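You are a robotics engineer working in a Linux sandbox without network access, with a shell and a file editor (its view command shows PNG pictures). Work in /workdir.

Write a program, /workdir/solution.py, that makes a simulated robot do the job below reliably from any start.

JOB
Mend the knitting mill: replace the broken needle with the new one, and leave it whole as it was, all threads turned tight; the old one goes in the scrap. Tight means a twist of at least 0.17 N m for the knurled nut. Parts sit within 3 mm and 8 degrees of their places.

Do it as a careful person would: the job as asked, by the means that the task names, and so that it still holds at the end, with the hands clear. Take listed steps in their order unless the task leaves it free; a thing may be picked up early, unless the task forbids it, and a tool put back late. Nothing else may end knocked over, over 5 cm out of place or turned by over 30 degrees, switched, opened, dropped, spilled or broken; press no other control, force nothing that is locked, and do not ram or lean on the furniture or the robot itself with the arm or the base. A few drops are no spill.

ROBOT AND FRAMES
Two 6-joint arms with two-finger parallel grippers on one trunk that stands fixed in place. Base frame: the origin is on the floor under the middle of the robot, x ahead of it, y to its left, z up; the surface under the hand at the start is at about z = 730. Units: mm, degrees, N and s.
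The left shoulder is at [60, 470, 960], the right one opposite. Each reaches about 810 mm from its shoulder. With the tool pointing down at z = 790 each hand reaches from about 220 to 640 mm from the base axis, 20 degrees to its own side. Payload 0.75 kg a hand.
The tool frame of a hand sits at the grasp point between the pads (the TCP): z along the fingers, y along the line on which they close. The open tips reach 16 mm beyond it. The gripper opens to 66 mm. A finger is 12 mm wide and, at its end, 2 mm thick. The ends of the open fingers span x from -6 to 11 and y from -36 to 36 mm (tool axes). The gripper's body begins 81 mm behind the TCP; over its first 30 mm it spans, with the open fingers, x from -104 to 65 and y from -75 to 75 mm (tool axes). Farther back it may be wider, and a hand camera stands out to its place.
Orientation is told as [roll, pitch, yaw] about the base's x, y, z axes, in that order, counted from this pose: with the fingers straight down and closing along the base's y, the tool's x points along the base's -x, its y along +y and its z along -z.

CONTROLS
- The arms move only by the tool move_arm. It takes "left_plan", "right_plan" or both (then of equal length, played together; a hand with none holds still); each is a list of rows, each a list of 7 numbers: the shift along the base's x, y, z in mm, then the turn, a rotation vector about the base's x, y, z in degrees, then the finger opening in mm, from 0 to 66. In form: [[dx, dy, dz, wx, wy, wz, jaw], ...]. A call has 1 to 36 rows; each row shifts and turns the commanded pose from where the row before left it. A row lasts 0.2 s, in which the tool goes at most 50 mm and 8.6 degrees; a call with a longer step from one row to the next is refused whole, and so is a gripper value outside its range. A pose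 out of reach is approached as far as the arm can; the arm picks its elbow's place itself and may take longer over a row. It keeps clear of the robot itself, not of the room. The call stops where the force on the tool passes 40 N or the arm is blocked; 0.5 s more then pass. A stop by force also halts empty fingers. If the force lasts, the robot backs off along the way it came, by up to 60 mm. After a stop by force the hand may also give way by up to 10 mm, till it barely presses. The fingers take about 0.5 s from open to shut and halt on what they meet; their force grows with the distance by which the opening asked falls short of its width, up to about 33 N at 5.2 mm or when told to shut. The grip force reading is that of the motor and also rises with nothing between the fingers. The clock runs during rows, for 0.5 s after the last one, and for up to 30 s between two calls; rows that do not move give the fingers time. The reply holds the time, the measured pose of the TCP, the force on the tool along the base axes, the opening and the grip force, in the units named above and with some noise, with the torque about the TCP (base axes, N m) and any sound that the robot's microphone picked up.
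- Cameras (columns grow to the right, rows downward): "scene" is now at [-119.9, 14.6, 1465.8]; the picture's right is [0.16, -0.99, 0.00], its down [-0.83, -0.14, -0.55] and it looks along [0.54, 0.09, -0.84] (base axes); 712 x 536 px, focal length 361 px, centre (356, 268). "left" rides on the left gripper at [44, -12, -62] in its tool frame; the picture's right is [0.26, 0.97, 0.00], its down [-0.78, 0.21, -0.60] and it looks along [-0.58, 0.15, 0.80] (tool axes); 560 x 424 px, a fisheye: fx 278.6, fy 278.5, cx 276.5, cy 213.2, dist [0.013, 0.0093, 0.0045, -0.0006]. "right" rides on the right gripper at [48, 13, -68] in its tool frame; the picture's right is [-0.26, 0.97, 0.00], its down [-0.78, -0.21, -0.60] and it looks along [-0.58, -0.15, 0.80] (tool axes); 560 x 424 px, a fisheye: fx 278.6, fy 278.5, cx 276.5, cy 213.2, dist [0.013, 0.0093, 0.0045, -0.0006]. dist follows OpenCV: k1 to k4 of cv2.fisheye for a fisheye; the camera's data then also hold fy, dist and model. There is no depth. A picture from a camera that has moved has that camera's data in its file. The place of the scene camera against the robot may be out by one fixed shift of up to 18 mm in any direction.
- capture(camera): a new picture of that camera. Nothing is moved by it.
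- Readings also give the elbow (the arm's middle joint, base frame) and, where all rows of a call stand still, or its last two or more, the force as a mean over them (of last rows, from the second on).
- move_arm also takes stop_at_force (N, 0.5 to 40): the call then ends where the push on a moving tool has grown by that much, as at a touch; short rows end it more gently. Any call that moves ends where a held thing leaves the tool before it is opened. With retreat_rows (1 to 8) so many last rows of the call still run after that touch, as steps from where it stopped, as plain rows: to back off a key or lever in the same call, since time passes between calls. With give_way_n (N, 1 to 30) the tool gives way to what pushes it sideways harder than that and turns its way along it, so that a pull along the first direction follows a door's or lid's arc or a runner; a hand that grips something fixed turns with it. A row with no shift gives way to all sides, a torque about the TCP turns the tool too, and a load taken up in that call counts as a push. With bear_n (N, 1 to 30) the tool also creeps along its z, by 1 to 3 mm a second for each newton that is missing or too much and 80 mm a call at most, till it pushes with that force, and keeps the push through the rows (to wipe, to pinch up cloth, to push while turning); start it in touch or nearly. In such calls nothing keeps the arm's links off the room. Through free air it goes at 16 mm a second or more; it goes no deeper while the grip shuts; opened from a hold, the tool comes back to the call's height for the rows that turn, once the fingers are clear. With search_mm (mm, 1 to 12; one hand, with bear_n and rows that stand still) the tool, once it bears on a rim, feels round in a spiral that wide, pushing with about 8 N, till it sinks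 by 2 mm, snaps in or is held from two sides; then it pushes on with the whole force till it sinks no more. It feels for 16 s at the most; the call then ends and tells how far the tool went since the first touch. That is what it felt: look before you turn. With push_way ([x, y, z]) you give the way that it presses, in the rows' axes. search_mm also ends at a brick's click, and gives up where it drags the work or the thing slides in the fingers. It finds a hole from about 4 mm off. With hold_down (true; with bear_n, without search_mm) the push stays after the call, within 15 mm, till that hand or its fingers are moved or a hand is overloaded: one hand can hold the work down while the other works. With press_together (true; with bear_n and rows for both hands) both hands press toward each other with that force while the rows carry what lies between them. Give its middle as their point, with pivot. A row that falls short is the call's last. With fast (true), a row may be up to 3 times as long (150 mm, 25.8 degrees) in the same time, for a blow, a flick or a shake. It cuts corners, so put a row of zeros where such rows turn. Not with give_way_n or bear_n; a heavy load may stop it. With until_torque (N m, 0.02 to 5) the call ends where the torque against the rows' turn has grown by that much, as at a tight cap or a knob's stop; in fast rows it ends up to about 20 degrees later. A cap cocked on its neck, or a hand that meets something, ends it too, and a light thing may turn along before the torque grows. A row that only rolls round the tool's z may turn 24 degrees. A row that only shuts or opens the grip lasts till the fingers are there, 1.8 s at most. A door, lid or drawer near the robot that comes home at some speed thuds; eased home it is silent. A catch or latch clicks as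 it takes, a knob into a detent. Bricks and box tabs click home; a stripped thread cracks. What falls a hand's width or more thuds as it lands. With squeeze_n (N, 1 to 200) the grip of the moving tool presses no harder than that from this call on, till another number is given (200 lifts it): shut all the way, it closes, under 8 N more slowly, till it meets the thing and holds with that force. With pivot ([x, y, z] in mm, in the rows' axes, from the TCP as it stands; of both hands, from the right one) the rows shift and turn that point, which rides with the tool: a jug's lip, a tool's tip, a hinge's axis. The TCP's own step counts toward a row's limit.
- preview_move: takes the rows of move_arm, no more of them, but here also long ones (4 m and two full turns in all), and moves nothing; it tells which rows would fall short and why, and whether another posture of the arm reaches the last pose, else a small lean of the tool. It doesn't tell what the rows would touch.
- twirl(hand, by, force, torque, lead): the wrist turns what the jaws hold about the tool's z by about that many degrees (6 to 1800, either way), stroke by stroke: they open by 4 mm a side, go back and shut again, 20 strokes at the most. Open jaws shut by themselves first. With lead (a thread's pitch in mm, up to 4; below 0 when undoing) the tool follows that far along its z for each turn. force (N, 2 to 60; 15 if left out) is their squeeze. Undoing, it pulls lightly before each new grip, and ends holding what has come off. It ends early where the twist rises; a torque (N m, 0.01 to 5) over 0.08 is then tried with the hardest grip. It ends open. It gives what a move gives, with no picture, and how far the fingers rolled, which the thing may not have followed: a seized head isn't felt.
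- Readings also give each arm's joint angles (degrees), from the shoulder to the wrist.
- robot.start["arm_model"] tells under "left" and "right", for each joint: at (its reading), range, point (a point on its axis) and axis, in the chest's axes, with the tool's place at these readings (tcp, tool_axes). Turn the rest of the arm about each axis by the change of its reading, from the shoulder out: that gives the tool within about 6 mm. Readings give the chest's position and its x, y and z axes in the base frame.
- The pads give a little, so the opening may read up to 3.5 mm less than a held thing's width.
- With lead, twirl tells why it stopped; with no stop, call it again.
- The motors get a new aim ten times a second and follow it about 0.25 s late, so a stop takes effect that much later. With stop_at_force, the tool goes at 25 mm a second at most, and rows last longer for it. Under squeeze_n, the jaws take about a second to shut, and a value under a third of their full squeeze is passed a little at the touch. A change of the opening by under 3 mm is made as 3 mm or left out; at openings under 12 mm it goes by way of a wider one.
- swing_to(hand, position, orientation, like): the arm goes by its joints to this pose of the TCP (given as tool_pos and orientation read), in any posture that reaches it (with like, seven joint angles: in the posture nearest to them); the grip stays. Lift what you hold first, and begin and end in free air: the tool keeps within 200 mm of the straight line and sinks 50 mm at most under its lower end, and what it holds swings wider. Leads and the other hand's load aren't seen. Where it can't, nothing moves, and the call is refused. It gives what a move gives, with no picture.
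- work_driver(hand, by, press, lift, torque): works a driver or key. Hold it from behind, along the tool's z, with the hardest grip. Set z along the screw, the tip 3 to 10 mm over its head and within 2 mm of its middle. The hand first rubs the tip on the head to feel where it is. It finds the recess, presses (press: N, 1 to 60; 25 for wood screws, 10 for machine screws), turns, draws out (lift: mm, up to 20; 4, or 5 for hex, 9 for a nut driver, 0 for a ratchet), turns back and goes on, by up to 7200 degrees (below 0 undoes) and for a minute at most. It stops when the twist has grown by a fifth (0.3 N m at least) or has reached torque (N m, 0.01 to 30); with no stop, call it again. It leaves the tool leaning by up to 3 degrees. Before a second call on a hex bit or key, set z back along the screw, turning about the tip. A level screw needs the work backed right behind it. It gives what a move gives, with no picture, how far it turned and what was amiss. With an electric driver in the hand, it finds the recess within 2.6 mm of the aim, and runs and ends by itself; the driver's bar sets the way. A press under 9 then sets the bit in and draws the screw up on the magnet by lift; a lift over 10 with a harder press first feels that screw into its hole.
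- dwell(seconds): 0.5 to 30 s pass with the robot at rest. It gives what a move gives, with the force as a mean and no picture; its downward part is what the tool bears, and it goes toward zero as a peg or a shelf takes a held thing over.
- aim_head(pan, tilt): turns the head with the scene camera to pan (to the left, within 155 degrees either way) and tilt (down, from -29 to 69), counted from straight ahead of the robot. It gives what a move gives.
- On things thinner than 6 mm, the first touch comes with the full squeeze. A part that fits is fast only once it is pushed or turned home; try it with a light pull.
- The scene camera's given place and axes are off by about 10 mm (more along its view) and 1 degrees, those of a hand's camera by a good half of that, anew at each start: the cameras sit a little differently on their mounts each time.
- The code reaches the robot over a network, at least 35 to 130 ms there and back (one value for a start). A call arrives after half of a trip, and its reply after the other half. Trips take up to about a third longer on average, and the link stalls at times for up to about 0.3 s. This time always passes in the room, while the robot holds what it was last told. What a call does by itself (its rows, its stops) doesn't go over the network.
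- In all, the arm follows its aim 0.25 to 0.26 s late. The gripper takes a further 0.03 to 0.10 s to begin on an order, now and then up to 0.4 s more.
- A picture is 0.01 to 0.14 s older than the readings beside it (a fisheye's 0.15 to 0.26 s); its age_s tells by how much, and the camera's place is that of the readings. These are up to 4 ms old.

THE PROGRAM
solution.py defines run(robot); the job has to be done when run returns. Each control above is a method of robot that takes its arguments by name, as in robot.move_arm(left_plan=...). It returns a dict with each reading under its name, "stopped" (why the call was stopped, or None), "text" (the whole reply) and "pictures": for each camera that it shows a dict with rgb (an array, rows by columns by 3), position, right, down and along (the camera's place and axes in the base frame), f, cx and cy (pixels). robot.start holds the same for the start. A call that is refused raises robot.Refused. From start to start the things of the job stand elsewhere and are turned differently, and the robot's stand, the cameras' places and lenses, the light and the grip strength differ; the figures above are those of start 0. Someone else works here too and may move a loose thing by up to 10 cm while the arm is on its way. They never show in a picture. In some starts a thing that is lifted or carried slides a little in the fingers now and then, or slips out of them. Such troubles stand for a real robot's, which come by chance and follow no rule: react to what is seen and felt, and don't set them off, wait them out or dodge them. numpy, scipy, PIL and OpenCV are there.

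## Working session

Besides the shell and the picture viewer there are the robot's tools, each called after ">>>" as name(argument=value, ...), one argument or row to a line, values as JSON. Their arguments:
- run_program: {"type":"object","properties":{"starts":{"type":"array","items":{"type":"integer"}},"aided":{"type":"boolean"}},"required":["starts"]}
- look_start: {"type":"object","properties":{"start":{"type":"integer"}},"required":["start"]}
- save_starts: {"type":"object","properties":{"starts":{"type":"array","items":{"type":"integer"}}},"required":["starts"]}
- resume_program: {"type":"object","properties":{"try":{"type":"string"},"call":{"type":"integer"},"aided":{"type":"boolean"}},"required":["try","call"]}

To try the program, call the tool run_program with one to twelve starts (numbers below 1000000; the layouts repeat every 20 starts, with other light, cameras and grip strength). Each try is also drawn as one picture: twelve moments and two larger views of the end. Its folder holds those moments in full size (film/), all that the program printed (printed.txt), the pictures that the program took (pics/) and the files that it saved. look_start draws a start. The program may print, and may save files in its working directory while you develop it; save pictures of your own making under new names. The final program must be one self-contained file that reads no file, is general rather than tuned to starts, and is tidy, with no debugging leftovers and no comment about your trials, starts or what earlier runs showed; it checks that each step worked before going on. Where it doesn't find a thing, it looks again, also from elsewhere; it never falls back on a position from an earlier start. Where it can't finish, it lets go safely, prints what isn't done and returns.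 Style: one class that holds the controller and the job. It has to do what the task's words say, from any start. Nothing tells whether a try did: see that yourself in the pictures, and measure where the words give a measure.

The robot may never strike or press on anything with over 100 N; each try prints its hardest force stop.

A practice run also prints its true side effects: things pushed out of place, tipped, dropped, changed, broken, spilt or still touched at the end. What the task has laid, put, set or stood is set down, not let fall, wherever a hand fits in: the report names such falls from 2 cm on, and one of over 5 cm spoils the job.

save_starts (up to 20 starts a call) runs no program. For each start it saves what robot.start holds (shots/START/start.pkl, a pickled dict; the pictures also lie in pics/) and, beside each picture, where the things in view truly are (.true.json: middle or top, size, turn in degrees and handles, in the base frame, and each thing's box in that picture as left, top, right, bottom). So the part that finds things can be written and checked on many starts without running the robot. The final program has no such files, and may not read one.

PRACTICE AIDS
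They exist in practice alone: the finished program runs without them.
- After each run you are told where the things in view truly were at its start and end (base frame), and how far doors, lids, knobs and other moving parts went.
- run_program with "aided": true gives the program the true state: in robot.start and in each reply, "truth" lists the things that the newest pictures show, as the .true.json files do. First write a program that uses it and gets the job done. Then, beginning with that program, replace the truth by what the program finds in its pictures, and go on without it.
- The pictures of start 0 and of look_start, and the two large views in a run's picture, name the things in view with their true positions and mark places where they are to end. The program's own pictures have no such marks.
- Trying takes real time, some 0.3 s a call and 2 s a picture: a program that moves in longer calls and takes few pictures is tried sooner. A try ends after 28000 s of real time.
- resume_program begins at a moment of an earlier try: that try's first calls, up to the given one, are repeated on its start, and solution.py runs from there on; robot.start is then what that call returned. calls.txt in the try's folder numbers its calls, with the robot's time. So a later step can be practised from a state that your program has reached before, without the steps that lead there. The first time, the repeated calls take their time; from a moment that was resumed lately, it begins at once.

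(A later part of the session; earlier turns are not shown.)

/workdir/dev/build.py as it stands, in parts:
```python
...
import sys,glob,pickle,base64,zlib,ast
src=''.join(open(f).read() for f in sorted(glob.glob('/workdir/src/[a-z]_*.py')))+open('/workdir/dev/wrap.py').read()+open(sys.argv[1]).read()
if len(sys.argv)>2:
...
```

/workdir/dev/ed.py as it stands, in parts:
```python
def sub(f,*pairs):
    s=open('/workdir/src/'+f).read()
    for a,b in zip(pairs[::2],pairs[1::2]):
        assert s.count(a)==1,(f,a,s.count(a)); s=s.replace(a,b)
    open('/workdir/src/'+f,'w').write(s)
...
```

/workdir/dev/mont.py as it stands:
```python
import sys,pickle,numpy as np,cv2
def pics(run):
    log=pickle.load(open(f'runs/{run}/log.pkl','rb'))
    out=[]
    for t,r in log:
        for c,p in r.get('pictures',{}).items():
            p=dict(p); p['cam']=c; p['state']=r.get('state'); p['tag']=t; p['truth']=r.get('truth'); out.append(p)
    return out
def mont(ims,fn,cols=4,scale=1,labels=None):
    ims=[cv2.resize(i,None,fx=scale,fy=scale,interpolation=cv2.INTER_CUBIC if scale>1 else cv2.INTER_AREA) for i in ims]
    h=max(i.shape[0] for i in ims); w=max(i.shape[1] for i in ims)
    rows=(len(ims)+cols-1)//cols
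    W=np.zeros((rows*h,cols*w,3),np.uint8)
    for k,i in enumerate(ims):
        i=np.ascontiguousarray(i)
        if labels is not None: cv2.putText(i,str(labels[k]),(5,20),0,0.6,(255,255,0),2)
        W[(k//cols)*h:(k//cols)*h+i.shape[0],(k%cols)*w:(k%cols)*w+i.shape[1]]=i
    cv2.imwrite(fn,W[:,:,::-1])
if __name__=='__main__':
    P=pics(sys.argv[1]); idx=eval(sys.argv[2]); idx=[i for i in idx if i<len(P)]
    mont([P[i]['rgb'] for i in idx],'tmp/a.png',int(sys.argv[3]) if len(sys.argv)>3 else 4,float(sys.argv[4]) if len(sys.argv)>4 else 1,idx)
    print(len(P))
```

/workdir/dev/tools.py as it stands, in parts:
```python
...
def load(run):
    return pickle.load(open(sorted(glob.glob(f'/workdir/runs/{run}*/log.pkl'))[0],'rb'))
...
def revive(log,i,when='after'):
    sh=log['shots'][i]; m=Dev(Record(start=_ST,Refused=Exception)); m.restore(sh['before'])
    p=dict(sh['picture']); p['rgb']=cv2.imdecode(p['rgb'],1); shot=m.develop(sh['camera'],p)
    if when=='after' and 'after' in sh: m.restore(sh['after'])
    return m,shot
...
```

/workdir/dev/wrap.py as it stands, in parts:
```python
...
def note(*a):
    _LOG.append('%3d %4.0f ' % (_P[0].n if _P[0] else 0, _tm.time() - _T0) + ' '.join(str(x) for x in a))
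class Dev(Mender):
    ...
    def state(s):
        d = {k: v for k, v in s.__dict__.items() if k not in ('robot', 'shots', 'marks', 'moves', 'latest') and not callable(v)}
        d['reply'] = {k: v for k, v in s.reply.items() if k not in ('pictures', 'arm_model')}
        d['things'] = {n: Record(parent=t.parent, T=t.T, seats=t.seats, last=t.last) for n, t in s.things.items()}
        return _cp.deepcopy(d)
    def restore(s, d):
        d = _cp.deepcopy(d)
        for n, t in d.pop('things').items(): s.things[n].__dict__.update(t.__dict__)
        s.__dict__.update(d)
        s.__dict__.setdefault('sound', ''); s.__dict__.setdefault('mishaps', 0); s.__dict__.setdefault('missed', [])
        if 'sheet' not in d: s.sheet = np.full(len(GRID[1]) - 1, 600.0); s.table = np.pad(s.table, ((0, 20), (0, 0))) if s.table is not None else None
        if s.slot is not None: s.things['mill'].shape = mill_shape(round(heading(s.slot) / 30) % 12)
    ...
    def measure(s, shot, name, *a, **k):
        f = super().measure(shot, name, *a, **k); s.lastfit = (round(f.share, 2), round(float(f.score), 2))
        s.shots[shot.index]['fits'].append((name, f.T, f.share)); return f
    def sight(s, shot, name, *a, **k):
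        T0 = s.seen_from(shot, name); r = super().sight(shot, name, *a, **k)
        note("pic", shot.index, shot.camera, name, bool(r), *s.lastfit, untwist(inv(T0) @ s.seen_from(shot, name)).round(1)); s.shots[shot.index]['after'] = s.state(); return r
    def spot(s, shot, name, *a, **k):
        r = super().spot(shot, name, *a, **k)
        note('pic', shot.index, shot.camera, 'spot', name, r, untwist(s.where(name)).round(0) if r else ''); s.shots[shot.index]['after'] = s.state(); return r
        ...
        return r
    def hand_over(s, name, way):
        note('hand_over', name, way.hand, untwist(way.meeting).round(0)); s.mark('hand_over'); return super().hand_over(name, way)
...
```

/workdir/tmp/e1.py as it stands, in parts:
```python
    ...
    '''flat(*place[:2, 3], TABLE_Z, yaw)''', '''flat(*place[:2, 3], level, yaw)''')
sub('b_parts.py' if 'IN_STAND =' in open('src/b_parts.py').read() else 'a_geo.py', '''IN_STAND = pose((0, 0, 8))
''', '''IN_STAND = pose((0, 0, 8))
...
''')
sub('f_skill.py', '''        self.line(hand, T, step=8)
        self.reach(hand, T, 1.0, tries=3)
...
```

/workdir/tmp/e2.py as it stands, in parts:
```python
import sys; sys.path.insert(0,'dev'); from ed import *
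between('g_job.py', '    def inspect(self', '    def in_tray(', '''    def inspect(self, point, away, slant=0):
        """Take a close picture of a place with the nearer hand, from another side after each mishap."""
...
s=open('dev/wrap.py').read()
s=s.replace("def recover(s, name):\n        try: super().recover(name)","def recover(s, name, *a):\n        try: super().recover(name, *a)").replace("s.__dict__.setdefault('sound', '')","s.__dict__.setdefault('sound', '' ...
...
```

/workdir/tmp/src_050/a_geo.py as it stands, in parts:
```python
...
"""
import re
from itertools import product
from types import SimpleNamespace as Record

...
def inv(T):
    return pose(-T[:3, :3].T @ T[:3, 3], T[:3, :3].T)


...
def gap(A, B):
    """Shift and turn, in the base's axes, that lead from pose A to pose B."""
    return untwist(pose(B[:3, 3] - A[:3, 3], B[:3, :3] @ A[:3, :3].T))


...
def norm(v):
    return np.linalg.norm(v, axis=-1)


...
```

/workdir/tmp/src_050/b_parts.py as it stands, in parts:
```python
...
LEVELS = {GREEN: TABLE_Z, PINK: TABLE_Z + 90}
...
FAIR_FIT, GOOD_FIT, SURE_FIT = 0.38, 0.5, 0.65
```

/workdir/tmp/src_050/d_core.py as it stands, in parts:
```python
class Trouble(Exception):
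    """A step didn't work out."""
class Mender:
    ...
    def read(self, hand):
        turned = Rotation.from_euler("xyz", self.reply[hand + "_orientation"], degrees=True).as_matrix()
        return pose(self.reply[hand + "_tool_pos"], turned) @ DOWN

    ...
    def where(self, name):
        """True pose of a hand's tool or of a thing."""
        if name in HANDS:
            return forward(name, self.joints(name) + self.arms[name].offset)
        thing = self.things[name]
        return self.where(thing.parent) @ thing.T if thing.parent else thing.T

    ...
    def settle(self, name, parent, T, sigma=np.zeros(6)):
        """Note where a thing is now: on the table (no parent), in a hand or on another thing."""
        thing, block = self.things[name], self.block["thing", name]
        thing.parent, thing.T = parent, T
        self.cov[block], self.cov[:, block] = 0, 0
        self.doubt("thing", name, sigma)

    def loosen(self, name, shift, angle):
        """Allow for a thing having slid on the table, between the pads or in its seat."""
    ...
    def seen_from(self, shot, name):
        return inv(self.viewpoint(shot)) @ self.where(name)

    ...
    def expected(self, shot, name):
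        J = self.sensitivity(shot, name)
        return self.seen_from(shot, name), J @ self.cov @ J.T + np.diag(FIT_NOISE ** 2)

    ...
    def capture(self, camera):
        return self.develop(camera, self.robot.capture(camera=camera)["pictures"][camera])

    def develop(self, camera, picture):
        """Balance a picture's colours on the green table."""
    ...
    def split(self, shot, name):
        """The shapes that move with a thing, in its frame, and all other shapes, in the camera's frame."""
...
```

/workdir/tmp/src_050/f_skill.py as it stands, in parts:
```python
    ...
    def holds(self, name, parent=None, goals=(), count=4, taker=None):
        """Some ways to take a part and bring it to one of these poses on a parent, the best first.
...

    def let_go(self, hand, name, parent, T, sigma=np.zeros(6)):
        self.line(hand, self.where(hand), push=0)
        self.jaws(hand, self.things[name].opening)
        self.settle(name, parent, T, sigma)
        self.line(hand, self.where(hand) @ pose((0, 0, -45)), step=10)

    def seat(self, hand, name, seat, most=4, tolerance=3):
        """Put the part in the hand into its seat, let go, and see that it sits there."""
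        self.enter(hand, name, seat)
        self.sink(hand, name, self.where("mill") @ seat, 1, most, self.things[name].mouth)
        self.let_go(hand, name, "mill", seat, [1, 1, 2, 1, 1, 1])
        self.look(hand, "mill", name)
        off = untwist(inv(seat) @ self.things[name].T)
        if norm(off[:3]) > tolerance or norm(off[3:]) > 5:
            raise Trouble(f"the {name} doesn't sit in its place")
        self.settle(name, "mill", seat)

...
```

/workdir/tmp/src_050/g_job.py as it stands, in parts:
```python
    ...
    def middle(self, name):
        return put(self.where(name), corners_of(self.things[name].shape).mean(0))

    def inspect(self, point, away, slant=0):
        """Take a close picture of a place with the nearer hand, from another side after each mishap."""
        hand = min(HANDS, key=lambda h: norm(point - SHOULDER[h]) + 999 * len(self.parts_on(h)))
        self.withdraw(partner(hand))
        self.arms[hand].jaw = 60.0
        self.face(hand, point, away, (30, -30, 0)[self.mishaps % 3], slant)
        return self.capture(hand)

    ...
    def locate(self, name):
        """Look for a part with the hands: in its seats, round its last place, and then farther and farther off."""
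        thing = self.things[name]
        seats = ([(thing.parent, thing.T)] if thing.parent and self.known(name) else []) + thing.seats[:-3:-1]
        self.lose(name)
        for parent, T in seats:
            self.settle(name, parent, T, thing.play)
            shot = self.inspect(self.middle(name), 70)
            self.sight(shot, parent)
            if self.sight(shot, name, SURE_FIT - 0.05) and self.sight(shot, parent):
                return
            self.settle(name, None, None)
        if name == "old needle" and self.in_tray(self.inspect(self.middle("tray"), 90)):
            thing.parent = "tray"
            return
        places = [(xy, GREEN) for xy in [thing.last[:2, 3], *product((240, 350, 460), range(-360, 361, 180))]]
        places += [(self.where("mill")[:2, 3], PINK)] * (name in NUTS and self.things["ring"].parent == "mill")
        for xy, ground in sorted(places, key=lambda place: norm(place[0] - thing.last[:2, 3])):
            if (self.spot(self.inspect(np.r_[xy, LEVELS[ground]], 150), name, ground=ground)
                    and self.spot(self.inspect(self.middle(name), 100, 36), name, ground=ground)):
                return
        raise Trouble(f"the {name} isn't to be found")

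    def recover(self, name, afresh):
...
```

```bash
cd /workdir && sed -n 1,30p src/a_geo.py && python - <<'EOF'
import sys; sys.path.insert(0,'dev')
from ed import *
sub('f_skill.py','''    def let_go(self, hand, name, parent, T, sigma=np.zeros(6)):
''','''    def check_entry(self, hand, name, seat):
        """See that the part in the hand is in its seat, since an arm that presses reads deeper than it truly is."""
        shot = self.capture(hand)
        self.loosen(name, 3, 3)
        self.sight(shot, name)
        T, cov = self.expected(shot, "mill")
        mill = self.measure(shot, "mill", T, cov + np.diag(np.repeat([5, 2], 3) ** 2))
        off = gap(seat, inv(mill.T) @ self.seen_from(shot, name))
        if mill.share < FAIR_FIT or norm(off[:2]) > 5 or off[2] > self.things[name].inside:
            raise Trouble(f"the {name} has missed its seat")

    def let_go(self, hand, name, parent, T, sigma=np.zeros(6)):
''','''self.things[name].mouth)
        self.let_go(hand, name, "mill", seat, [1, 1, 2, 1, 1, 1])''','''self.things[name].mouth)
        self.check_entry(hand, name, seat)
        self.let_go(hand, name, "mill", seat, [1, 1, 2, 1, 1, 1])''')
sub('g_job.py','''            if (self.spot(self.inspect(np.r_[xy, LEVELS[ground]], 150), name, ground=ground)
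                    and self.spot(self.inspect(self.middle(name), 100, 36), name, ground=ground)):
                return
        raise Trouble(f"the {name} isn't to be found")
''','''            with suppress(Trouble):
                if (self.spot(self.inspect(np.r_[xy, LEVELS[ground]], 150), name, ground=ground)
                        and self.spot(self.inspect(self.middle(name), 100, 36), name, ground=ground)
                        and self.holds(name)):
                    return
            self.settle(name, None, None)
        raise Trouble(f"the {name} isn't to be found within reach")
''')
sub('a_geo.py','import re\n','import re\nfrom contextlib import suppress\n')
w=open('dev/wrap.py').read()
w=w.replace('''    def hand_over(s, name, way):''','''    def check_entry(s, hand, name, seat):
        try: super().check_entry(hand, name, seat)
        finally:
            sh = s.shots[-1]; T, share = [(T, q) for n, T, q in sh['fits'] if n == 'mill'][-1]
            note('ENTRY', name, 'share %.2f' % share, 'seen', gap(seat, inv(T) @ inv(s.where(hand) @ s.eyes[hand]) @ s.where(name)).round(1), 'read', gap(seat, inv(s.where('mill')) @ s.where(name)).round(1))
    def turn_nut(s, hand, name, wrist):
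        import sys
        if sys._getframe(1).f_code.co_name == 'do_up_nut':
            st = s.state(); way = sys._getframe(1).f_locals['way']; s.settle(name, hand, s._held, [0.3] * 6)
            try: s.check_entry(hand, name, way.goal)
            except Trouble: pass
            s.restore(st)
        return super().turn_nut(hand, name, wrist)
    def enter(s, hand, name, seat):
        r = super().enter(hand, name, seat); s._held = s.things[name].T; return r
    def hand_over(s, name, way):''')
open('dev/wrap.py','w').write(w)
EOF
grep -n "def gap" -A6 src/a_geo.py; python dev/build.py dev/full.py
```

```text
"""Mend the knitting mill: strip it down to the needles, swap the broken one and build it up again.

Lengths are in mm and angles in degrees. A pose is a 4 x 4 matrix. The shapes of the parts are fitted to the
edges in the pictures, and a Kalman filter turns these fits into the true poses of the arms and the parts.
"""
import re
from itertools import product
from types import SimpleNamespace as Record

import cv2
import numpy as np
from scipy import ndimage
from scipy.spatial import ConvexHull
from scipy.spatial.transform import Rotation

HANDS = ("left", "right")
TABLE_Z = 730.0
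UP = np.array([0.0, 0.0, 1.0])


# Poses

def turn(axis, angle):
    """Pose that turns about the x, y or z axis."""
    i = "xyz".index(axis)
    j, k = (i + 1) % 3, (i + 2) % 3
    T = np.eye(4)
    T[j, j] = T[k, k] = np.cos(np.radians(angle))
    T[k, j] = np.sin(np.radians(angle))
    T[j, k] = -T[k, j]
72:def gap(A, B):
73-    """Shift and turn, in the base's axes, that lead from pose A to pose B."""
74-    return untwist(pose(B[:3, 3] - A[:3, 3], B[:3, :3] @ A[:3, :3].T))
75-
76-
77-def moved(T, d):
78-    """Pose T shifted and turned by d in the base's axes."""
```

>>> run_program(
  starts=[506,446,447,448,449,450,451,452],
)

```text
start 506: the program ran to its end; ended at 960 s after 547 calls; force stops 0; side effects: none; picture: runs/052_start506/film.png
truly, at the start (base frame, mm): knitting mill middle [380.0, -39.0, 779.0], turned -81.0 degrees; needle middle [385.0, -92.0, 816.0], turned -81.0 degrees; needle middle [410.0, -81.0, 816.0], turned -51.0 degrees; needle middle [427.0, -59.0, 816.0], turned -21.0 degrees; needle middle [430.0, -31.0, 816.0], turned 9.0 degrees; needle middle [419.0, -5.0, 816.0], turned 39.0 degrees; needle middle [396.0, 11.0, 816.0], turned 69.0 degrees; needle middle [368.0, 14.0, 816.0], turned 99.0 degrees; needle middle [343.0, 3.0, 816.0], turned 129.0 degrees; needle middle [520.0, -250.0, 774.0], turned -87.0 degrees; needle middle [323.0, -47.0, 816.0], turned -171.0 degrees; needle middle [334.0, -73.0, 816.0], turned -141.0 degrees; needle middle [357.0, -89.0, 816.0], turned -111.0 degrees; needle ring middle [377.0, -39.0, 828.0], turned -81.0 degrees; yarn guide middle [457.0, -27.0, 825.0], turned -81.0 degrees; knurled nut middle [362.0, 54.0, 830.0], turned -81.0 degrees
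truly, at the end (base frame, mm): knitting mill middle [378.0, -37.0, 779.0], turned -87.0 degrees; needle middle [404.0, -82.0, 816.0], turned -56.0 degrees; needle middle [423.0, -61.0, 816.0], turned -26.0 degrees; needle middle [428.0, -34.0, 816.0], turned 4.0 degrees; needle middle [420.0, -7.0, 816.0], turned 33.0 degrees; needle middle [399.0, 11.0, 816.0], turned 64.0 degrees; needle middle [371.0, 17.0, 816.0], turned 93.0 degrees; needle middle [345.0, 8.0, 816.0], turned 124.0 degrees; needle middle [326.0, -13.0, 816.0], turned 153.0 degrees; needle middle [321.0, -40.0, 816.0], turned -177.0 degrees; needle middle [330.0, -66.0, 816.0], turned -147.0 degrees; needle middle [350.0, -85.0, 816.0], turned -117.0 degrees; needle ring middle [375.0, -36.0, 828.0], turned 93.0 degrees; yarn guide middle [456.0, -32.0, 825.0], turned -87.0 degrees; knurled nut middle [369.0, 57.0, 830.0], turned 20.0 degrees; knurled nut middle [380.0, -131.0, 830.0], turned -167.0 degrees
fit_ring: the ring isn't where it was
The mill is mended.

start 446: the program ran to its end; ended at 947 s after 538 calls; force stops 0; side effects: none; picture: runs/052_start446/film.png
truly, at the start (base frame, mm): knitting mill middle [380.0, -39.0, 779.0], turned -81.0 degrees; needle middle [385.0, -93.0, 816.0], turned -81.0 degrees; needle middle [410.0, -81.0, 816.0], turned -51.0 degrees; needle middle [427.0, -59.0, 816.0], turned -21.0 degrees; needle middle [430.0, -31.0, 816.0], turned 9.0 degrees; needle middle [419.0, -5.0, 816.0], turned 39.0 degrees; needle middle [396.0, 11.0, 816.0], turned 69.0 degrees; needle middle [368.0, 14.0, 816.0], turned 99.0 degrees; needle middle [343.0, 3.0, 816.0], turned 129.0 degrees; needle middle [520.0, -250.0, 774.0],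 turned -87.0 degrees; needle middle [323.0, -47.0, 816.0], turned -171.0 degrees; needle middle [334.0, -73.0, 816.0], turned -141.0 degrees; needle middle [357.0, -90.0, 816.0], turned -111.0 degrees; needle ring middle [377.0, -39.0, 828.0], turned -81.0 degrees; yarn guide middle [457.0, -27.0, 825.0], turned -81.0 degrees; knurled nut middle [362.0, 54.0, 830.0], turned -81.0 degrees
truly, at the end (base frame, mm): knitting mill middle [377.0, -38.0, 779.0], turned -81.0 degrees; needle middle [407.0, -81.0, 816.0], turned -51.0 degrees; needle middle [424.0, -58.0, 816.0], turned -21.0 degrees; needle middle [427.0, -30.0, 816.0], turned 9.0 degrees; needle middle [416.0, -5.0, 816.0], turned 39.0 degrees; needle middle [393.0, 12.0, 816.0], turned 69.0 degrees; needle middle [365.0, 14.0, 816.0], turned 99.0 degrees; needle middle [340.0, 3.0, 816.0], turned 129.0 degrees; needle middle [323.0, -20.0, 816.0], turned 159.0 degrees; needle middle [320.0, -47.0, 816.0], turned -171.0 degrees; needle middle [332.0, -73.0, 816.0], turned -141.0 degrees; needle middle [354.0, -89.0, 816.0], turned -111.0 degrees; needle ring middle [374.0, -39.0, 828.0], turned -81.0 degrees; yarn guide middle [454.0, -26.0, 825.0], turned -81.0 degrees; knurled nut middle [359.0, 54.0, 830.0], turned 22.0 degrees; knurled nut middle [388.0, -132.0, 830.0], turned -165.0 degrees
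The mill is mended.

start 447: the program ran to its end; ended at 957 s after 524 calls; force stops 0; side effects: none; picture: runs/052_start447/film.png
truly, at the start (base frame, mm): knitting mill middle [372.0, -77.0, 779.0], turned -85.0 degrees; needle middle [373.0, -132.0, 816.0], turned -85.0 degrees; needle middle [399.0, -122.0, 816.0], turned -55.0 degrees; needle middle [417.0, -100.0, 816.0], turned -25.0 degrees; needle middle [422.0, -73.0, 816.0], turned 5.0 degrees; needle middle [413.0, -47.0, 816.0], turned 35.0 degrees; needle middle [391.0, -29.0, 816.0], turned 65.0 degrees; needle middle [364.0, -24.0, 816.0], turned 95.0 degrees; needle middle [337.0, -34.0, 816.0], turned 125.0 degrees; needle middle [478.0, -307.0, 774.0], turned -95.0 degrees; needle middle [315.0, -82.0, 816.0], turned -175.0 degrees; needle middle [324.0, -109.0, 816.0], turned -145.0 degrees; needle middle [346.0, -127.0, 816.0], turned -115.0 degrees; needle ring middle [368.0, -78.0, 828.0], turned -85.0 degrees; yarn guide middle [450.0, -71.0, 825.0], turned -85.0 degrees; knurled nut middle [360.0, 16.0, 830.0], turned -85.0 degrees
truly, at the end (base frame, mm): knitting mill middle [371.0, -74.0, 779.0], turned -84.0 degrees; needle middle [400.0, -118.0, 816.0], turned -54.0 degrees; needle middle [417.0, -96.0, 816.0], turned -24.0 degrees; needle middle [422.0, -69.0, 816.0], turned 6.0 degrees; needle middle [412.0, -43.0, 816.0], turned 36.0 degrees; needle middle [390.0, -25.0, 816.0], turned 67.0 degrees; needle middle [362.0, -21.0, 816.0], turned 96.0 degrees; needle middle [337.0, -31.0, 816.0], turned 126.0 degrees; needle middle [319.0, -53.0, 816.0], turned 156.0 degrees; needle middle [315.0, -80.0, 816.0], turned -174.0 degrees; needle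 middle [325.0, -106.0, 816.0], turned -146.0 degrees; needle middle [347.0, -124.0, 816.0], turned -114.0 degrees; needle ring middle [369.0, -74.0, 828.0], turned -84.0 degrees; yarn guide middle [449.0, -66.0, 825.0], turned -84.0 degrees; knurled nut middle [358.0, 19.0, 830.0], turned -77.0 degrees; knurled nut middle [378.0, -168.0, 830.0], turned -15.0 degrees
The mill is mended.

start 448: the program ran to its end; ended at 976 s after 529 calls; force stops 0; side effects: none; picture: runs/052_start448/film.png
truly, at the start (base frame, mm): knitting mill middle [330.0, 10.0, 779.0], turned -63.0 degrees; needle middle [352.0, -39.0, 816.0], turned -63.0 degrees; needle middle [373.0, -21.0, 816.0], turned -33.0 degrees; needle middle [381.0, 6.0, 816.0], turned -3.0 degrees; needle middle [375.0, 33.0, 816.0], turned 27.0 degrees; needle middle [357.0, 54.0, 816.0], turned 57.0 degrees; needle middle [330.0, 63.0, 816.0], turned 87.0 degrees; needle middle [303.0, 57.0, 816.0], turned 117.0 degrees; needle middle [282.0, 38.0, 816.0], turned 147.0 degrees; needle middle [453.0, -194.0, 774.0], turned -89.0 degrees; needle middle [279.0, -16.0, 816.0], turned -153.0 degrees; needle middle [298.0, -37.0, 816.0], turned -123.0 degrees; needle middle [324.0, -45.0, 816.0], turned -93.0 degrees; needle ring middle [327.0, 9.0, 828.0], turned -63.0 degrees; yarn guide middle [400.0, 46.0, 825.0], turned -63.0 degrees; knurled nut middle [285.0, 92.0, 830.0], turned -63.0 degrees
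truly, at the end (base frame, mm): knitting mill middle [327.0, 13.0, 779.0], turned -68.0 degrees; needle middle [344.0, -38.0, 816.0], turned -68.0 degrees; needle middle [366.0, -21.0, 816.0], turned -38.0 degrees; needle middle [377.0, 4.0, 816.0], turned -8.0 degrees; needle middle [374.0, 32.0, 816.0], turned 22.0 degrees; needle middle [357.0, 54.0, 816.0], turned 52.0 degrees; needle middle [331.0, 65.0, 816.0], turned 83.0 degrees; needle middle [304.0, 62.0, 816.0], turned 112.0 degrees; needle middle [281.0, 45.0, 816.0], turned 142.0 degrees; needle middle [270.0, 19.0, 816.0], turned 172.0 degrees; needle middle [274.0, -8.0, 816.0], turned -158.0 degrees; needle middle [291.0, -30.0, 816.0], turned -128.0 degrees; needle middle [316.0, -41.0, 816.0], turned -98.0 degrees; needle ring middle [324.0, 11.0, 828.0], turned -68.0 degrees; yarn guide middle [399.0, 42.0, 825.0], turned -67.0 degrees; knurled nut middle [288.0, 99.0, 830.0], turned 34.0 degrees
The mill is mended.

start 449: the program ran to its end; ended at 936 s after 528 calls; force stops 0; side effects: none; picture: runs/052_start449/film.png
truly, at the start (base frame, mm): knitting mill middle [390.0, -6.0, 779.0], turned -75.0 degrees; needle middle [401.0, -60.0, 816.0], turned -75.0 degrees; needle middle [425.0, -46.0, 816.0], turned -45.0 degrees; needle middle [439.0, -21.0, 816.0], turned -15.0 degrees; needle middle [439.0, 7.0, 816.0], turned 15.0 degrees; needle middle [425.0, 31.0, 816.0], turned 45.0 degrees; needle middle [401.0, 45.0, 816.0], turned 75.0 degrees; needle middle [373.0, 45.0, 816.0], turned 105.0 degrees; needle middle [349.0, 31.0, 816.0], turned 135.0 degrees; needle middle [477.0, -222.0, 774.0], turned -79.0 degrees; needle middle [335.0, -21.0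, 816.0], turned -165.0 degrees; needle middle [348.0, -45.0, 816.0], turned -135.0 degrees; needle middle [373.0, -59.0, 816.0], turned -105.0 degrees; needle ring middle [387.0, -7.0, 828.0], turned -75.0 degrees; yarn guide middle [466.0, 14.0, 825.0], turned -75.0 degrees; knurled nut middle [363.0, 84.0, 830.0], turned -75.0 degrees
truly, at the end (base frame, mm): knitting mill middle [391.0, -5.0, 779.0], turned -77.0 degrees; needle middle [400.0, -58.0, 816.0], turned -77.0 degrees; needle middle [425.0, -45.0, 816.0], turned -47.0 degrees; needle middle [440.0, -22.0, 816.0], turned -17.0 degrees; needle middle [441.0, 6.0, 816.0], turned 13.0 degrees; needle middle [427.0, 31.0, 816.0], turned 43.0 degrees; needle middle [404.0, 46.0, 816.0], turned 73.0 degrees; needle middle [376.0, 47.0, 816.0], turned 103.0 degrees; needle middle [351.0, 34.0, 816.0], turned 133.0 degrees; needle middle [336.0, 10.0, 816.0], turned 163.0 degrees; needle middle [336.0, -18.0, 816.0], turned -167.0 degrees; needle middle [348.0, -43.0, 816.0], turned -137.0 degrees; needle middle [372.0, -57.0, 816.0], turned -107.0 degrees; needle ring middle [388.0, -6.0, 828.0], turned -77.0 degrees; yarn guide middle [467.0, 12.0, 825.0], turned -77.0 degrees; knurled nut middle [367.0, 86.0, 830.0], turned 20.0 degrees
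The mill is mended.

start 450: the program ran to its end; ended at 925 s after 518 calls; force stops 0; side effects: none; picture: runs/052_start450/film.png
truly, at the start (base frame, mm): knitting mill middle [390.0, 7.0, 779.0], turned -100.0 degrees; needle middle [378.0, -46.0, 816.0], turned -100.0 degrees; needle middle [406.0, -44.0, 816.0], turned -70.0 degrees; needle middle [428.0, -27.0, 816.0], turned -40.0 degrees; needle middle [440.0, -2.0, 816.0], turned -10.0 degrees; needle middle [438.0, 26.0, 816.0], turned 20.0 degrees; needle middle [422.0, 49.0, 816.0], turned 50.0 degrees; needle middle [396.0, 60.0, 816.0], turned 80.0 degrees; needle middle [368.0, 58.0, 816.0], turned 110.0 degrees; needle middle [524.0, -211.0, 774.0], turned -85.0 degrees; needle middle [334.0, 16.0, 816.0], turned 170.0 degrees; needle middle [336.0, -12.0, 816.0], turned -160.0 degrees; needle middle [352.0, -34.0, 816.0], turned -130.0 degrees; needle ring middle [387.0, 7.0, 828.0], turned -100.0 degrees; yarn guide middle [467.0, -7.0, 825.0], turned -100.0 degrees; knurled nut middle [403.0, 100.0, 830.0], turned -100.0 degrees
truly, at the end (base frame, mm): knitting mill middle [387.0, 7.0, 779.0], turned -98.0 degrees; needle middle [377.0, -46.0, 816.0], turned -98.0 degrees; needle middle [404.0, -42.0, 816.0], turned -68.0 degrees; needle middle [426.0, -25.0, 816.0], turned -38.0 degrees; needle middle [437.0, 1.0, 816.0], turned -8.0 degrees; needle middle [434.0, 28.0, 816.0], turned 22.0 degrees; needle middle [417.0, 50.0, 816.0], turned 52.0 degrees; needle middle [391.0, 61.0, 816.0], turned 82.0 degrees; needle middle [363.0, 57.0, 816.0], turned 112.0 degrees; needle middle [341.0, 41.0, 816.0], turned 142.0 degrees; needle middle [330.0,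 15.0, 816.0], turned 172.0 degrees; needle middle [334.0, -13.0, 816.0], turned -158.0 degrees; needle middle [351.0, -35.0, 816.0], turned -128.0 degrees; needle ring middle [384.0, 7.0, 828.0], turned -98.0 degrees; yarn guide middle [465.0, -3.0, 825.0], turned -98.0 degrees; knurled nut middle [396.0, 101.0, 830.0], turned -3.0 degrees
The mill is mended.

start 451: the program ran to its end; ended at 919 s after 493 calls; force stops 0; side effects: none; picture: runs/052_start451/film.png
truly, at the start (base frame, mm): knitting mill middle [303.0, -30.0, 779.0], turned -67.0 degrees; needle middle [321.0, -81.0, 816.0], turned -67.0 degrees; needle middle [343.0, -64.0, 816.0], turned -37.0 degrees; needle middle [353.0, -38.0, 816.0], turned -7.0 degrees; needle middle [349.0, -10.0, 816.0], turned 23.0 degrees; needle middle [332.0, 11.0, 816.0], turned 53.0 degrees; needle middle [306.0, 22.0, 816.0], turned 83.0 degrees; needle middle [279.0, 18.0, 816.0], turned 113.0 degrees; needle middle [257.0, 1.0, 816.0], turned 143.0 degrees; needle middle [488.0, -229.0, 774.0], turned -91.0 degrees; needle middle [250.0, -53.0, 816.0], turned -157.0 degrees; needle middle [267.0, -75.0, 816.0], turned -127.0 degrees; needle middle [293.0, -85.0, 816.0], turned -97.0 degrees; needle ring middle [300.0, -32.0, 828.0], turned -67.0 degrees; yarn guide middle [375.0, 0.0, 825.0], turned -67.0 degrees; knurled nut middle [263.0, 55.0, 830.0], turned -67.0 degrees
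truly, at the end (base frame, mm): knitting mill middle [300.0, -29.0, 779.0], turned -70.0 degrees; needle middle [315.0, -81.0, 816.0], turned -70.0 degrees; needle middle [338.0, -65.0, 816.0], turned -40.0 degrees; needle middle [350.0, -40.0, 816.0], turned -10.0 degrees; needle middle [348.0, -12.0, 816.0], turned 20.0 degrees; needle middle [332.0, 11.0, 816.0], turned 50.0 degrees; needle middle [307.0, 23.0, 816.0], turned 80.0 degrees; needle middle [279.0, 20.0, 816.0], turned 110.0 degrees; needle middle [256.0, 4.0, 816.0], turned 140.0 degrees; needle middle [244.0, -20.0, 816.0], turned 170.0 degrees; needle middle [246.0, -48.0, 816.0], turned -160.0 degrees; needle middle [262.0, -71.0, 816.0], turned -130.0 degrees; needle middle [287.0, -83.0, 816.0], turned -100.0 degrees; needle ring middle [297.0, -31.0, 828.0], turned -70.0 degrees; yarn guide middle [374.0, -3.0, 825.0], turned -70.0 degrees; knurled nut middle [265.0, 58.0, 830.0], turned 39.0 degrees
The mill is mended.

start 452: the program ran to its end; ended at 956 s after 561 calls; force stops 0; side effects: none; picture: runs/052_start452/film.png
truly, at the start (base frame, mm): knitting mill middle [317.0, 43.0, 779.0], turned -89.0 degrees; needle middle [315.0, -11.0, 816.0], turned -89.0 degrees; needle middle [341.0, -3.0, 816.0], turned -59.0 degrees; needle middle [361.0, 17.0, 816.0], turned -29.0 degrees; needle middle [368.0, 44.0, 816.0], turned 1.0 degrees; needle middle [360.0, 71.0, 816.0], turned 31.0 degrees; needle middle [340.0, 90.0, 816.0], turned 61.0 degrees; needle middle [313.0, 97.0, 816.0], turned 91.0 degrees; needle middle [286.0, 89.0, 816.0], turned 121.0 degrees; needle middle [447.0, -171.0, 774.0], turned -80.0 degrees; needle middle [260.0, 42.0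, 816.0], turned -179.0 degrees; needle middle [267.0, 15.0, 816.0], turned -149.0 degrees; needle middle [287.0, -4.0, 816.0], turned -119.0 degrees; needle ring middle [314.0, 43.0, 828.0], turned -89.0 degrees; yarn guide middle [395.0, 44.0, 825.0], turned -89.0 degrees; knurled nut middle [313.0, 137.0, 830.0], turned -89.0 degrees
truly, at the end (base frame, mm): knitting mill middle [316.0, 47.0, 779.0], turned -90.0 degrees; needle middle [312.0, -7.0, 816.0], turned -90.0 degrees; needle middle [340.0, 0.0, 816.0], turned -60.0 degrees; needle middle [360.0, 21.0, 816.0], turned -29.0 degrees; needle middle [366.0, 48.0, 816.0], turned 0.0 degrees; needle middle [359.0, 74.0, 816.0], turned 30.0 degrees; needle middle [339.0, 94.0, 816.0], turned 61.0 degrees; needle middle [312.0, 101.0, 816.0], turned 90.0 degrees; needle middle [285.0, 93.0, 816.0], turned 120.0 degrees; needle middle [266.0, 74.0, 816.0], turned 150.0 degrees; needle middle [259.0, 47.0, 816.0], turned -180.0 degrees; needle middle [266.0, 20.0, 816.0], turned -150.0 degrees; needle middle [286.0, 0.0, 816.0], turned -119.0 degrees; needle ring middle [313.0, 47.0, 828.0], turned -89.0 degrees; yarn guide middle [394.0, 48.0, 825.0], turned -90.0 degrees; knurled nut middle [312.0, 141.0, 830.0], turned 14.0 degrees
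The mill is mended.
```

```bash
cd /workdir; for d in runs/052_*; do echo $d; grep ENTRY $d/notes.txt | cut -c9-140 | tr -s ' '; done; grep -n -B32 -A22 TROUBLE runs/052_start506/notes.txt | cut -c1-170
```

```text
runs/052_start446
 ENTRY guide share 0.74 seen [ 0.1 0.9 1.3 -0. 0.4 0.1] read [ 0.4 1.1 1.5 -0.2 0.3 0.2]
 ENTRY new needle share 0.64 seen [-0.7 0.1 -0.4 0. -0.4 -0.5] read [-0.4 -0.3 0.2 0.3 0.1 -0.2]
 ENTRY ring share 0.75 seen [ 0.8 0.6 2.2 0. 0.6 -0.2] read [ 1.1 1. 1.6 0.3 0.5 -0.3]
 ENTRY left nut share 0.67 seen [-0.7 -0.3 5.5 -0.5 0.1 0.1] read [-1. -0.3 5.5 -0.5 -0.1 -0.1]
 ENTRY right nut share 0.81 seen [ 0.2 -0.2 6.8 0.3 0.1 0.2] read [ 0.3 -0.7 6.8 0.1 0. 0. ]
 ENTRY guide share 0.80 seen [-0.2 1.1 1.7 0.8 0.8 0.2] read [ 0.4 0.2 1.5 0.4 0.6 -0.7]
runs/052_start447
 ENTRY guide share 0.77 seen [ 0.3 -0.5 0.3 -1.5 -0. 0.2] read [ 0.9 -0.3 0.6 -1.5 0.1 0.2]
 ENTRY new needle share 0.62 seen [-0.1 0. -0.5 -0. -0.4 -0.5] read [-0.1 -0.2 0.4 -0. 0.1 -0.1]
 ENTRY ring share 0.89 seen [ 0.8 -0.5 0.6 -0.4 0.1 0.2] read [ 0.7 -0.6 0.5 -0.1 0.1 0.1]
 ENTRY left nut share 0.75 seen [-0. 0.5 4.4 -0.5 0.3 0.3] read [-0.2 0.9 4.8 -0.2 0. 0.2]
 ENTRY right nut share 0.81 seen [-0.3 -0.2 4.2 0.3 -0.4 -0.5] read [ 0.9 -0.3 4.5 0.2 -0.4 -0.3]
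 ENTRY guide share 0.81 seen [-0.5 0. 1.4 0.4 0.3 0.3] read [-0.5 -0.5 1.7 0.1 -0.2 0. ]
runs/052_start448
 ENTRY guide share 0.59 seen [-0.2 1. 2.1 0.9 0.5 -0.1] read [-0.3 1.1 1.9 0.7 0.3 -0.1]
 ENTRY new needle share 0.78 seen [-0.5 -0.1 0.3 0. -0.1 -0.3] read [-0.7 0.2 0.8 0.2 -0.2 -0.3]
 ENTRY ring share 0.80 seen [-0.7 -0.5 1.1 0.6 0.4 -0.1] read [-0.7 -0.6 1.1 0.4 0.3 -0.1]
 ENTRY left nut share 0.70 seen [ 0.2 0.5 5. -0.4 0. -0.1] read [ 0. -0.1 5.8 -0.1 -0. 0.1]
 ENTRY right nut share 0.83 seen [ 0.4 0.9 6.2 0.3 -0.8 0. ] read [ 0.6 0.5 5.9 0.4 -0.7 0. ]
 ENTRY guide share 0.72 seen [-0.3 -0.3 -0.1 -0.1 0.2 0.2] read [ 0.2 -0.7 0.3 0.3 0.2 0.1]
runs/052_start449
 ENTRY guide share 0.72 seen [-0.1 0.4 1.2 0.4 0.4 0.4] read [0.4 0.2 1.1 0.2 0.2 0.4]
 ENTRY new needle share 0.67 seen [ 0.2 0.5 -0.2 -0.2 -0.6 -0.6] read [-0.1 0.2 0.4 -0.2 0.1 -0.3]
 ENTRY ring share 0.79 seen [ 0.8 0.9 1. -0.6 0.3 0.1] read [ 0.7 1. 1.3 -0.4 0.1 -0. ]
 ENTRY left nut share 0.64 seen [-0.9 -0.3 6.2 0.3 -0.1 0.1] read [-0.6 -0.1 5.4 -0.1 -0.2 -0. ]
 ENTRY right nut share 0.70 seen [-0.3 -0.3 3.9 0.4 -0.4 -0.1] read [ 0.1 -0.2 4.4 0.2 -0.2 -0. ]
 ENTRY guide share 0.65 seen [ 0.5 -0.6 0.4 -0.9 0.3 -0.8] read [ 0.5 0.6 1. -0.6 0.2 0. ]
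runs/052_start450
 ENTRY guide share 0.75 seen [ 0.2 0.4 7.8 2. -0.1 -0.2] read [0.9 2.4 7.4 1.8 0.2 0.6]
 ENTRY new needle share 0.74 seen [-0.1 0.6 0.1 0.1 0. -0.2] read [-0.1 0.7 0.5 0. -0.2 -0.1]
 ENTRY ring share 0.85 seen [ 0.1 0.1 1.4 -0.7 0.2 -0.1] read [-0.2 0.1 0.8 -0.6 0.2 0. ]
 ENTRY left nut share 0.81 seen [-0.2 -0.2 5.6 0. 0.1 0.1] read [ 0.1 -0.2 5.6 -0. 0. 0. ]
 ENTRY right nut share 0.78 seen [ 0.1 0.3 5.1 0.7 -0.4 -0.6] read [ 1. 0.4 5.2 0.5 -0.4 -0.3]
 ENTRY guide share 0.75 seen [ 0.4 -0.5 0.9 -0.2 0.7 0.2] read [ 0.5 0.2 0.4 -0.1 0.5 0.1]
runs/052_start451
 ENTRY guide share 0.76 seen [ 0.4 -0.2 1. -1.1 0.1 -0. ] read [ 0.3 -0.1 0.9 -0.9 0.1 -0. ]
 ENTRY new needle share 0.64 seen [-0.3 0.8 -0.2 0.1 0.1 -0.3] read [-0.4 0.6 0.2 0.3 0.5 0.1]
 ENTRY ring share 0.89 seen [-0.3 -0.1 0.4 0.4 -0.1 -0.1] read [-0. -0.1 0.8 0.3 -0.2 -0.1]
 ENTRY left nut share 0.72 seen [-0.3 0.7 5.8 0.6 0.3 -0.1] read [-0.5 0.3 6.7 1.1 0.1 0. ]
 ENTRY right nut share 0.83 seen [ 0.1 0.2 6.1 0.3 -0.4 0.1] read [ 0.1 -0.1 6.1 0.4 -0.6 0.1]
 ENTRY guide share 0.76 seen [ 0.1 2. 1.5 1.1 -0.9 1.1] read [ 0.6 0.4 1.2 0.5 -0.8 -0. ]
runs/052_start452
 ENTRY guide share 0.64 seen [-0.4 -0.3 0.8 -0.6 0.8 0.2] read [-0.1 -0.3 1.1 -0.7 0.5 0.1]
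 ENTRY new needle share 0.80 seen [-0. 0. 2.1 -0.7 0.1 0.1] read [ 0.1 0.2 1.8 -0.6 -0.1 0.2]
 ENTRY ring share 0.90 seen [ 0.7 0.5 0.9 0.1 -0.6 -0. ] read [ 0.9 0.6 0.9 0.2 -0.5 0.1]
 ENTRY left nut share 0.80 seen [-0.7 -0.1 6.7 0.8 0.4 0.3] read [0.2 0.3 6. 0.8 0.5 0. ]
 ENTRY right nut share 0.83 seen [-0.5 -0.1 5.2 0. -0.2 -0. ] read [-0.4 0.2 5.2 0.2 -0.1 0. ]
 ENTRY guide share 0.82 seen [-0.1 -0.7 0.8 0.1 1. -0.4] read [-0.2 -0.2 0.4 0.1 0.6 -0.1]
runs/052_start506
 ENTRY guide share 0.78 seen [ 0.1 2.6 -1.2 -0.3 0.1 0.1] read [-0. 2.4 -0.8 -0.1 0.1 0. ]
 ENTRY new needle share 0.70 seen [-0.4 0.8 2.1 -0.1 -0.5 0.5] read [-0.2 0.9 2.3 -0. -0.4 0.4]
 ENTRY ring share 0.85 seen [ 0.9 0.7 1. -0.1 0.2 -0.1] read [ 1.1 0.5 1.1 -0. -0. -0.2]
 ENTRY left nut share 0.64 seen [-0.8 -0.2 5.9 -0.4 -0.1 0.2] read [ 0.1 -0. 6. -0.3 -0.4 -0.2]
 ENTRY right nut share 0.69 seen [0.6 0.1 6.5 0.1 0. 0.2] read [ 0.4 0.9 6.8 -0.3 0. 0.2]
 ENTRY guide share 0.72 seen [-1.1 0.1 -0.7 0.3 1.8 0.4] read [-0.7 -1.2 0.1 0.3 0.7 0.2]
125-219  749   draw -0.0 [-0.9 -0.4 12.2 -0.1  0.1  0. ] [-0.9, -0.1, -9.1] 4.1
126-220  750   draw -0.0 [-1.  -0.5 21.4 -0.1  0.1  0.2] [-1.5, -0.4, -9.3] 4.1
127-221  751   draw -0.0 [-1.2 -0.2 26.9 -0.1  0.1  0.3] [-1.8, -2.2, -8.9] 4.1
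128-222  753   draw -0.0 [-0.8  0.1 30.5  0.   0.1  0.3] [-0.2, -0.5, -8.5] 4.1
129-226  769 pic 44 right mill True 0.73 0.61 [-0.4 -2.  -2.4 -0.3  0.3  0.2]
130-226  769 pic 44 right new needle True 0.55 0.25 [ 0.9  0.1  0.1  0.1 -0.7 -0.3]
131-228  773 pic 45 right mill True 0.68 0.54 [-0.2 -0.2 -0.1 -0.1  0.  -0.1]
132-228  773 pic 45 right new needle True 0.62 0.27 [ 0.1 -0.1  0.1 -0.1  0.   0.1]
133-229  775 sink new needle (22, 2, 28) [-0.2 -0.4 30.8  0.  -0.2 -0. ]
134-230  777   sink 0.0 [ 1.6 -1.5 26.9 -0.1  0.3  0.5] [3.0, 13.2, 12.3]
135-231  781   sink 0.0 [ 1.6 -1.4 26.8 -0.2  0.3  0.5] [1.2, 14.3, 14.6]
136-232  783   sink 2.0 [ 2.  -1.3 26.5 -0.3 -0.1  0.2] [2.9, 11.9, 17.0]
137-234  787 pic 46 right mill True 0.65 0.49 [-0.1  0.  -0.1 -0.   0.  -0. ]
138-234  788 pic 46 right new needle True 0.63 0.3 [-1.5 -0.4  1.2 -0.4  2.   0.3]
139-235  790 sink new needle (22, 2, 28) [ 0.2  0.4 31.8  0.1  0.   0.2]
140-236  792   sink 0.0 [-0.1 -0.7 27.6 -0.2  0.  -0.2] [0.1, 6.2, 8.2]
141-237  795   sink 0.0 [-0.2 -1.5 27.9 -0.3  0.3  0.1] [-0.5, 5.5, 10.6]
142-238  798   sink 2.0 [ 1.1  0.5 19.  -0.3 -0.3 -0.3] [3.4, 5.8, 6.0]
143-238  798 sink new needle (1, 4, 28) [ 1.1  0.5 19.  -0.3 -0.3 -0.3]
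144-239  801   sink 0.0 [ 0.8  0.4 13.  -0.  -0.1 -0.1] [1.0, 1.5, 5.7]
145-240  803   sink 0.0 [ 0.9  0.2  6.3  0.1 -0.1 -0.2] [0.6, 1.8, 4.7]
146-241  806   sink 0.0 [ 1.  -0.3  2.2  0.1 -0.  -0.2] [0.9, 3.1, 5.6]
147-242  809   sink 0.0 [ 0.6 -0.7  2.  -0.1  0.6  0.3] [2.2, 11.5, 14.1]
148-243  812   sink 2.0 [ 0.8 -0.6  2.1 -0.1  0.2  0.1] [0.4, 1.2, 15.5]
149-244  815   sink 4.0 [ 0.9 -0.7  2.2 -0.2 -0.2 -0.1] [-3.8, -9.6, 17.5]
150-245  816 pic 47 right new needle True 0.68 0.34 [-0.3  0.1  0.1  0.   0.6  0.5]
151-245  817 ENTRY new needle share 0.70 seen [-0.4  0.8  2.1 -0.1 -0.5  0.5] read [-0.2  0.9  2.3 -0.  -0.4  0.4]
152-249  831 pic 48 right mill True 0.73 0.53 [ 0.1  0.1  0.   0.  -0.   0. ]
153-249  831 pic 48 right new needle True 0.96 0.43 [ 0.4 -0.1  0.1 -0.3  0.4  0.3]
154-249  831 == mark fit_needle new needle t 476.7
155-249  831 grip right ring [-57. -48.  28.   0.  -0. 130.] [ 45.  19. 133.   0.  28. -32.]
156-251  838 pic 49 right ring False 0.03 0.05 [-0.  0. -0. -0. -0. -0.]
157:251  838 TROUBLE Trouble("the ring isn't where it was") ['fit_ring', 'fetch', 'pick_up', 'grip', 'grip', 'close_in', 'look']
158-251  838 == mark trouble t 484.4
159-253  842 pic 50 scene mill True 0.8 0.66 [-0.2  0.1 -0.6 -0.  -0.1  0.1]
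160-253  842 pic 50 scene tray True 0.8 0.92 [-0.  -0.4 -0.1 -0.  -0.  -0. ]
161-253  842 pic 50 scene stand True 0.84 1.02 [-0.   0.2 -0.3  0.  -0.   0. ]
162-255  847 pic 51 right spot ring True [ 360. -366.  730.    0.    0.  133.]
163-257  852 pic 52 right spot ring True [ 359. -366.  730.   -0.    0.  134.]
164-257  852 == mark recovered t 496.1
165-257  852 grip right ring [-57. -48.  28.   0.  -0. 130.] [ 14.  29. 112.  -0.  38. 111.]
166-259  857 pic 53 right ring True 0.77 0.71 [ 0.1 -0.2  0.2 -0.   0.  -0.1]
167-263  862   draw -0.0 [-1.7 -0.6  4.5 -0.1  0.4  0.4] [10.0, 2.6, -10.5] 5.0
168-264  863   draw -0.0 [-2.9 -0.7  9.1 -0.2  0.7  0.3] [5.4, 1.9, -10.0] 5.0
169-268  879 pic 54 right mill True 0.8 0.73 [-1.7 -1.1 -1.9 -0.2  0.2 -0. ]
170-268  880 pic 54 right ring True 0.74 0.88 [-0.1 -0.1  0.1 -0.2  0.1 -0.2]
171-271  885 pic 55 right mill True 0.77 0.71 [ 0.1 -0.  -0.   0.  -0.  -0. ]
172-271  885 pic 55 right ring True 0.77 0.8 [-0.   0.   0.   0.   0.1 -0. ]
173-273  888 sink ring (7, 0, 15) [ 0.1  0.1 17.5 -0.   0.1 -0.1]
174-274  889   sink 0.0 [-0.2  0.4 10.2  0.1 -0.3  0.1] [2.7, 1.8, 5.0]
175-275  891   sink 0.0 [ 0.7  0.3  6.1  0.  -0.2  0.1] [-2.9, -3.0, 2.8]
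176-275  891 sink ring (1, 4, 15) [ 0.7  0.3  6.1  0.  -0.2  0.1]
177-276  894   sink 0.0 [ 1.   0.6  1.   0.  -0.1  0. ] [0.0, 1.6, 4.9]
178-277  895 pic 56 right ring True 0.79 0.72 [ 0.1 -0.1  0.  -0.   0.1 -0.2]
179-277  896 ENTRY ring share 0.85 seen [ 0.9  0.7  1.  -0.1  0.2 -0.1] read [ 1.1  0.5  1.1 -0.  -0.  -0.2]
```

```bash
cd /workdir && cat > dev/t81.py <<'EOF'
import sys; sys.path.insert(0,'dev')
from tools import *
import tools
log=load('052_start506')
for i in (45,46,47):
  for dz in (0,-5,-10):
    m,shot=revive(log,i)
    p=json.load(open('runs/051_start506/pics/298_right.json')); p['rgb']=cv2.imread('runs/051_start506/pics/298_right.png')[...,::-1].copy()
    m.reply['right_tool_pos']=[339.4,-10.1,867.7+dz]; m.reply['right_orientation']=[-0.6,-25.5,-16.5]
    m.capture=lambda cam: m.develop(cam,p)
    try: m.check_entry('right','new needle',m.slot); r='passed'
    except Trouble as e: r=e
    print(i,dz,r,' '.join(tools._LOG[-1].split()[2:]))
EOF
python dev/t81.py; grep -n "grip right new" runs/052_start506/notes.txt
```

```text
45 0 the new needle has missed its seat ENTRY new needle share 0.69 seen [ 3.1 3. 29.1 2.3 3.1 0.3] read [ 2.3 1.2 28.8 2. 3. 1.4]
45 -5 the new needle has missed its seat ENTRY new needle share 0.68 seen [ 2.7 3.1 27.2 2.3 3.3 0.5] read [ 2. 1.3 22. 2.1 3.2 1.5]
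45 -10 the new needle has missed its seat ENTRY new needle share 0.67 seen [ 2.9 3.2 26.6 2.4 3. 0.4] read [ 2.2 1.3 16.4 2.1 2.8 1.4]
46 0 the new needle has missed its seat ENTRY new needle share 0.70 seen [ 5.5 1.6 30.8 0.8 0.3 0.5] read [ 4.9 -0.2 30.7 0.5 0.1 1.6]
46 -5 the new needle has missed its seat ENTRY new needle share 0.68 seen [ 3.8 2.6 29. 1.5 1.9 0.6] read [ 3.2 0.7 23.8 1.3 1.7 1.6]
46 -10 the new needle has missed its seat ENTRY new needle share 0.68 seen [ 4.1 2.6 27.6 1.5 1.4 0.7] read [ 3.6 0.6 17.5 1.2 1.2 1.6]
47 0 the new needle has missed its seat ENTRY new needle share 0.70 seen [ 5.5 1.7 31.1 0.5 -0.1 0.7] read [ 4.8 -0.1 31. 0.3 -0.2 1.7]
47 -5 the new needle has missed its seat ENTRY new needle share 0.68 seen [ 4.4 2.3 28. 1. 0.7 1.1] read [ 3.8 0.4 22.9 0.8 0.6 2.1]
47 -10 passed ENTRY new needle share 0.67 seen [ 3.7 2.8 5.9 -0.2 -0.9 1. ] read [ 3.2 0.7 -4.3 -0.4 -1.2 2. ]
122:212  737 grip right new needle [  0.   0.  58.  37.  -0. 176.] [ 17.  40.  85.  30.  53. -94.]
```

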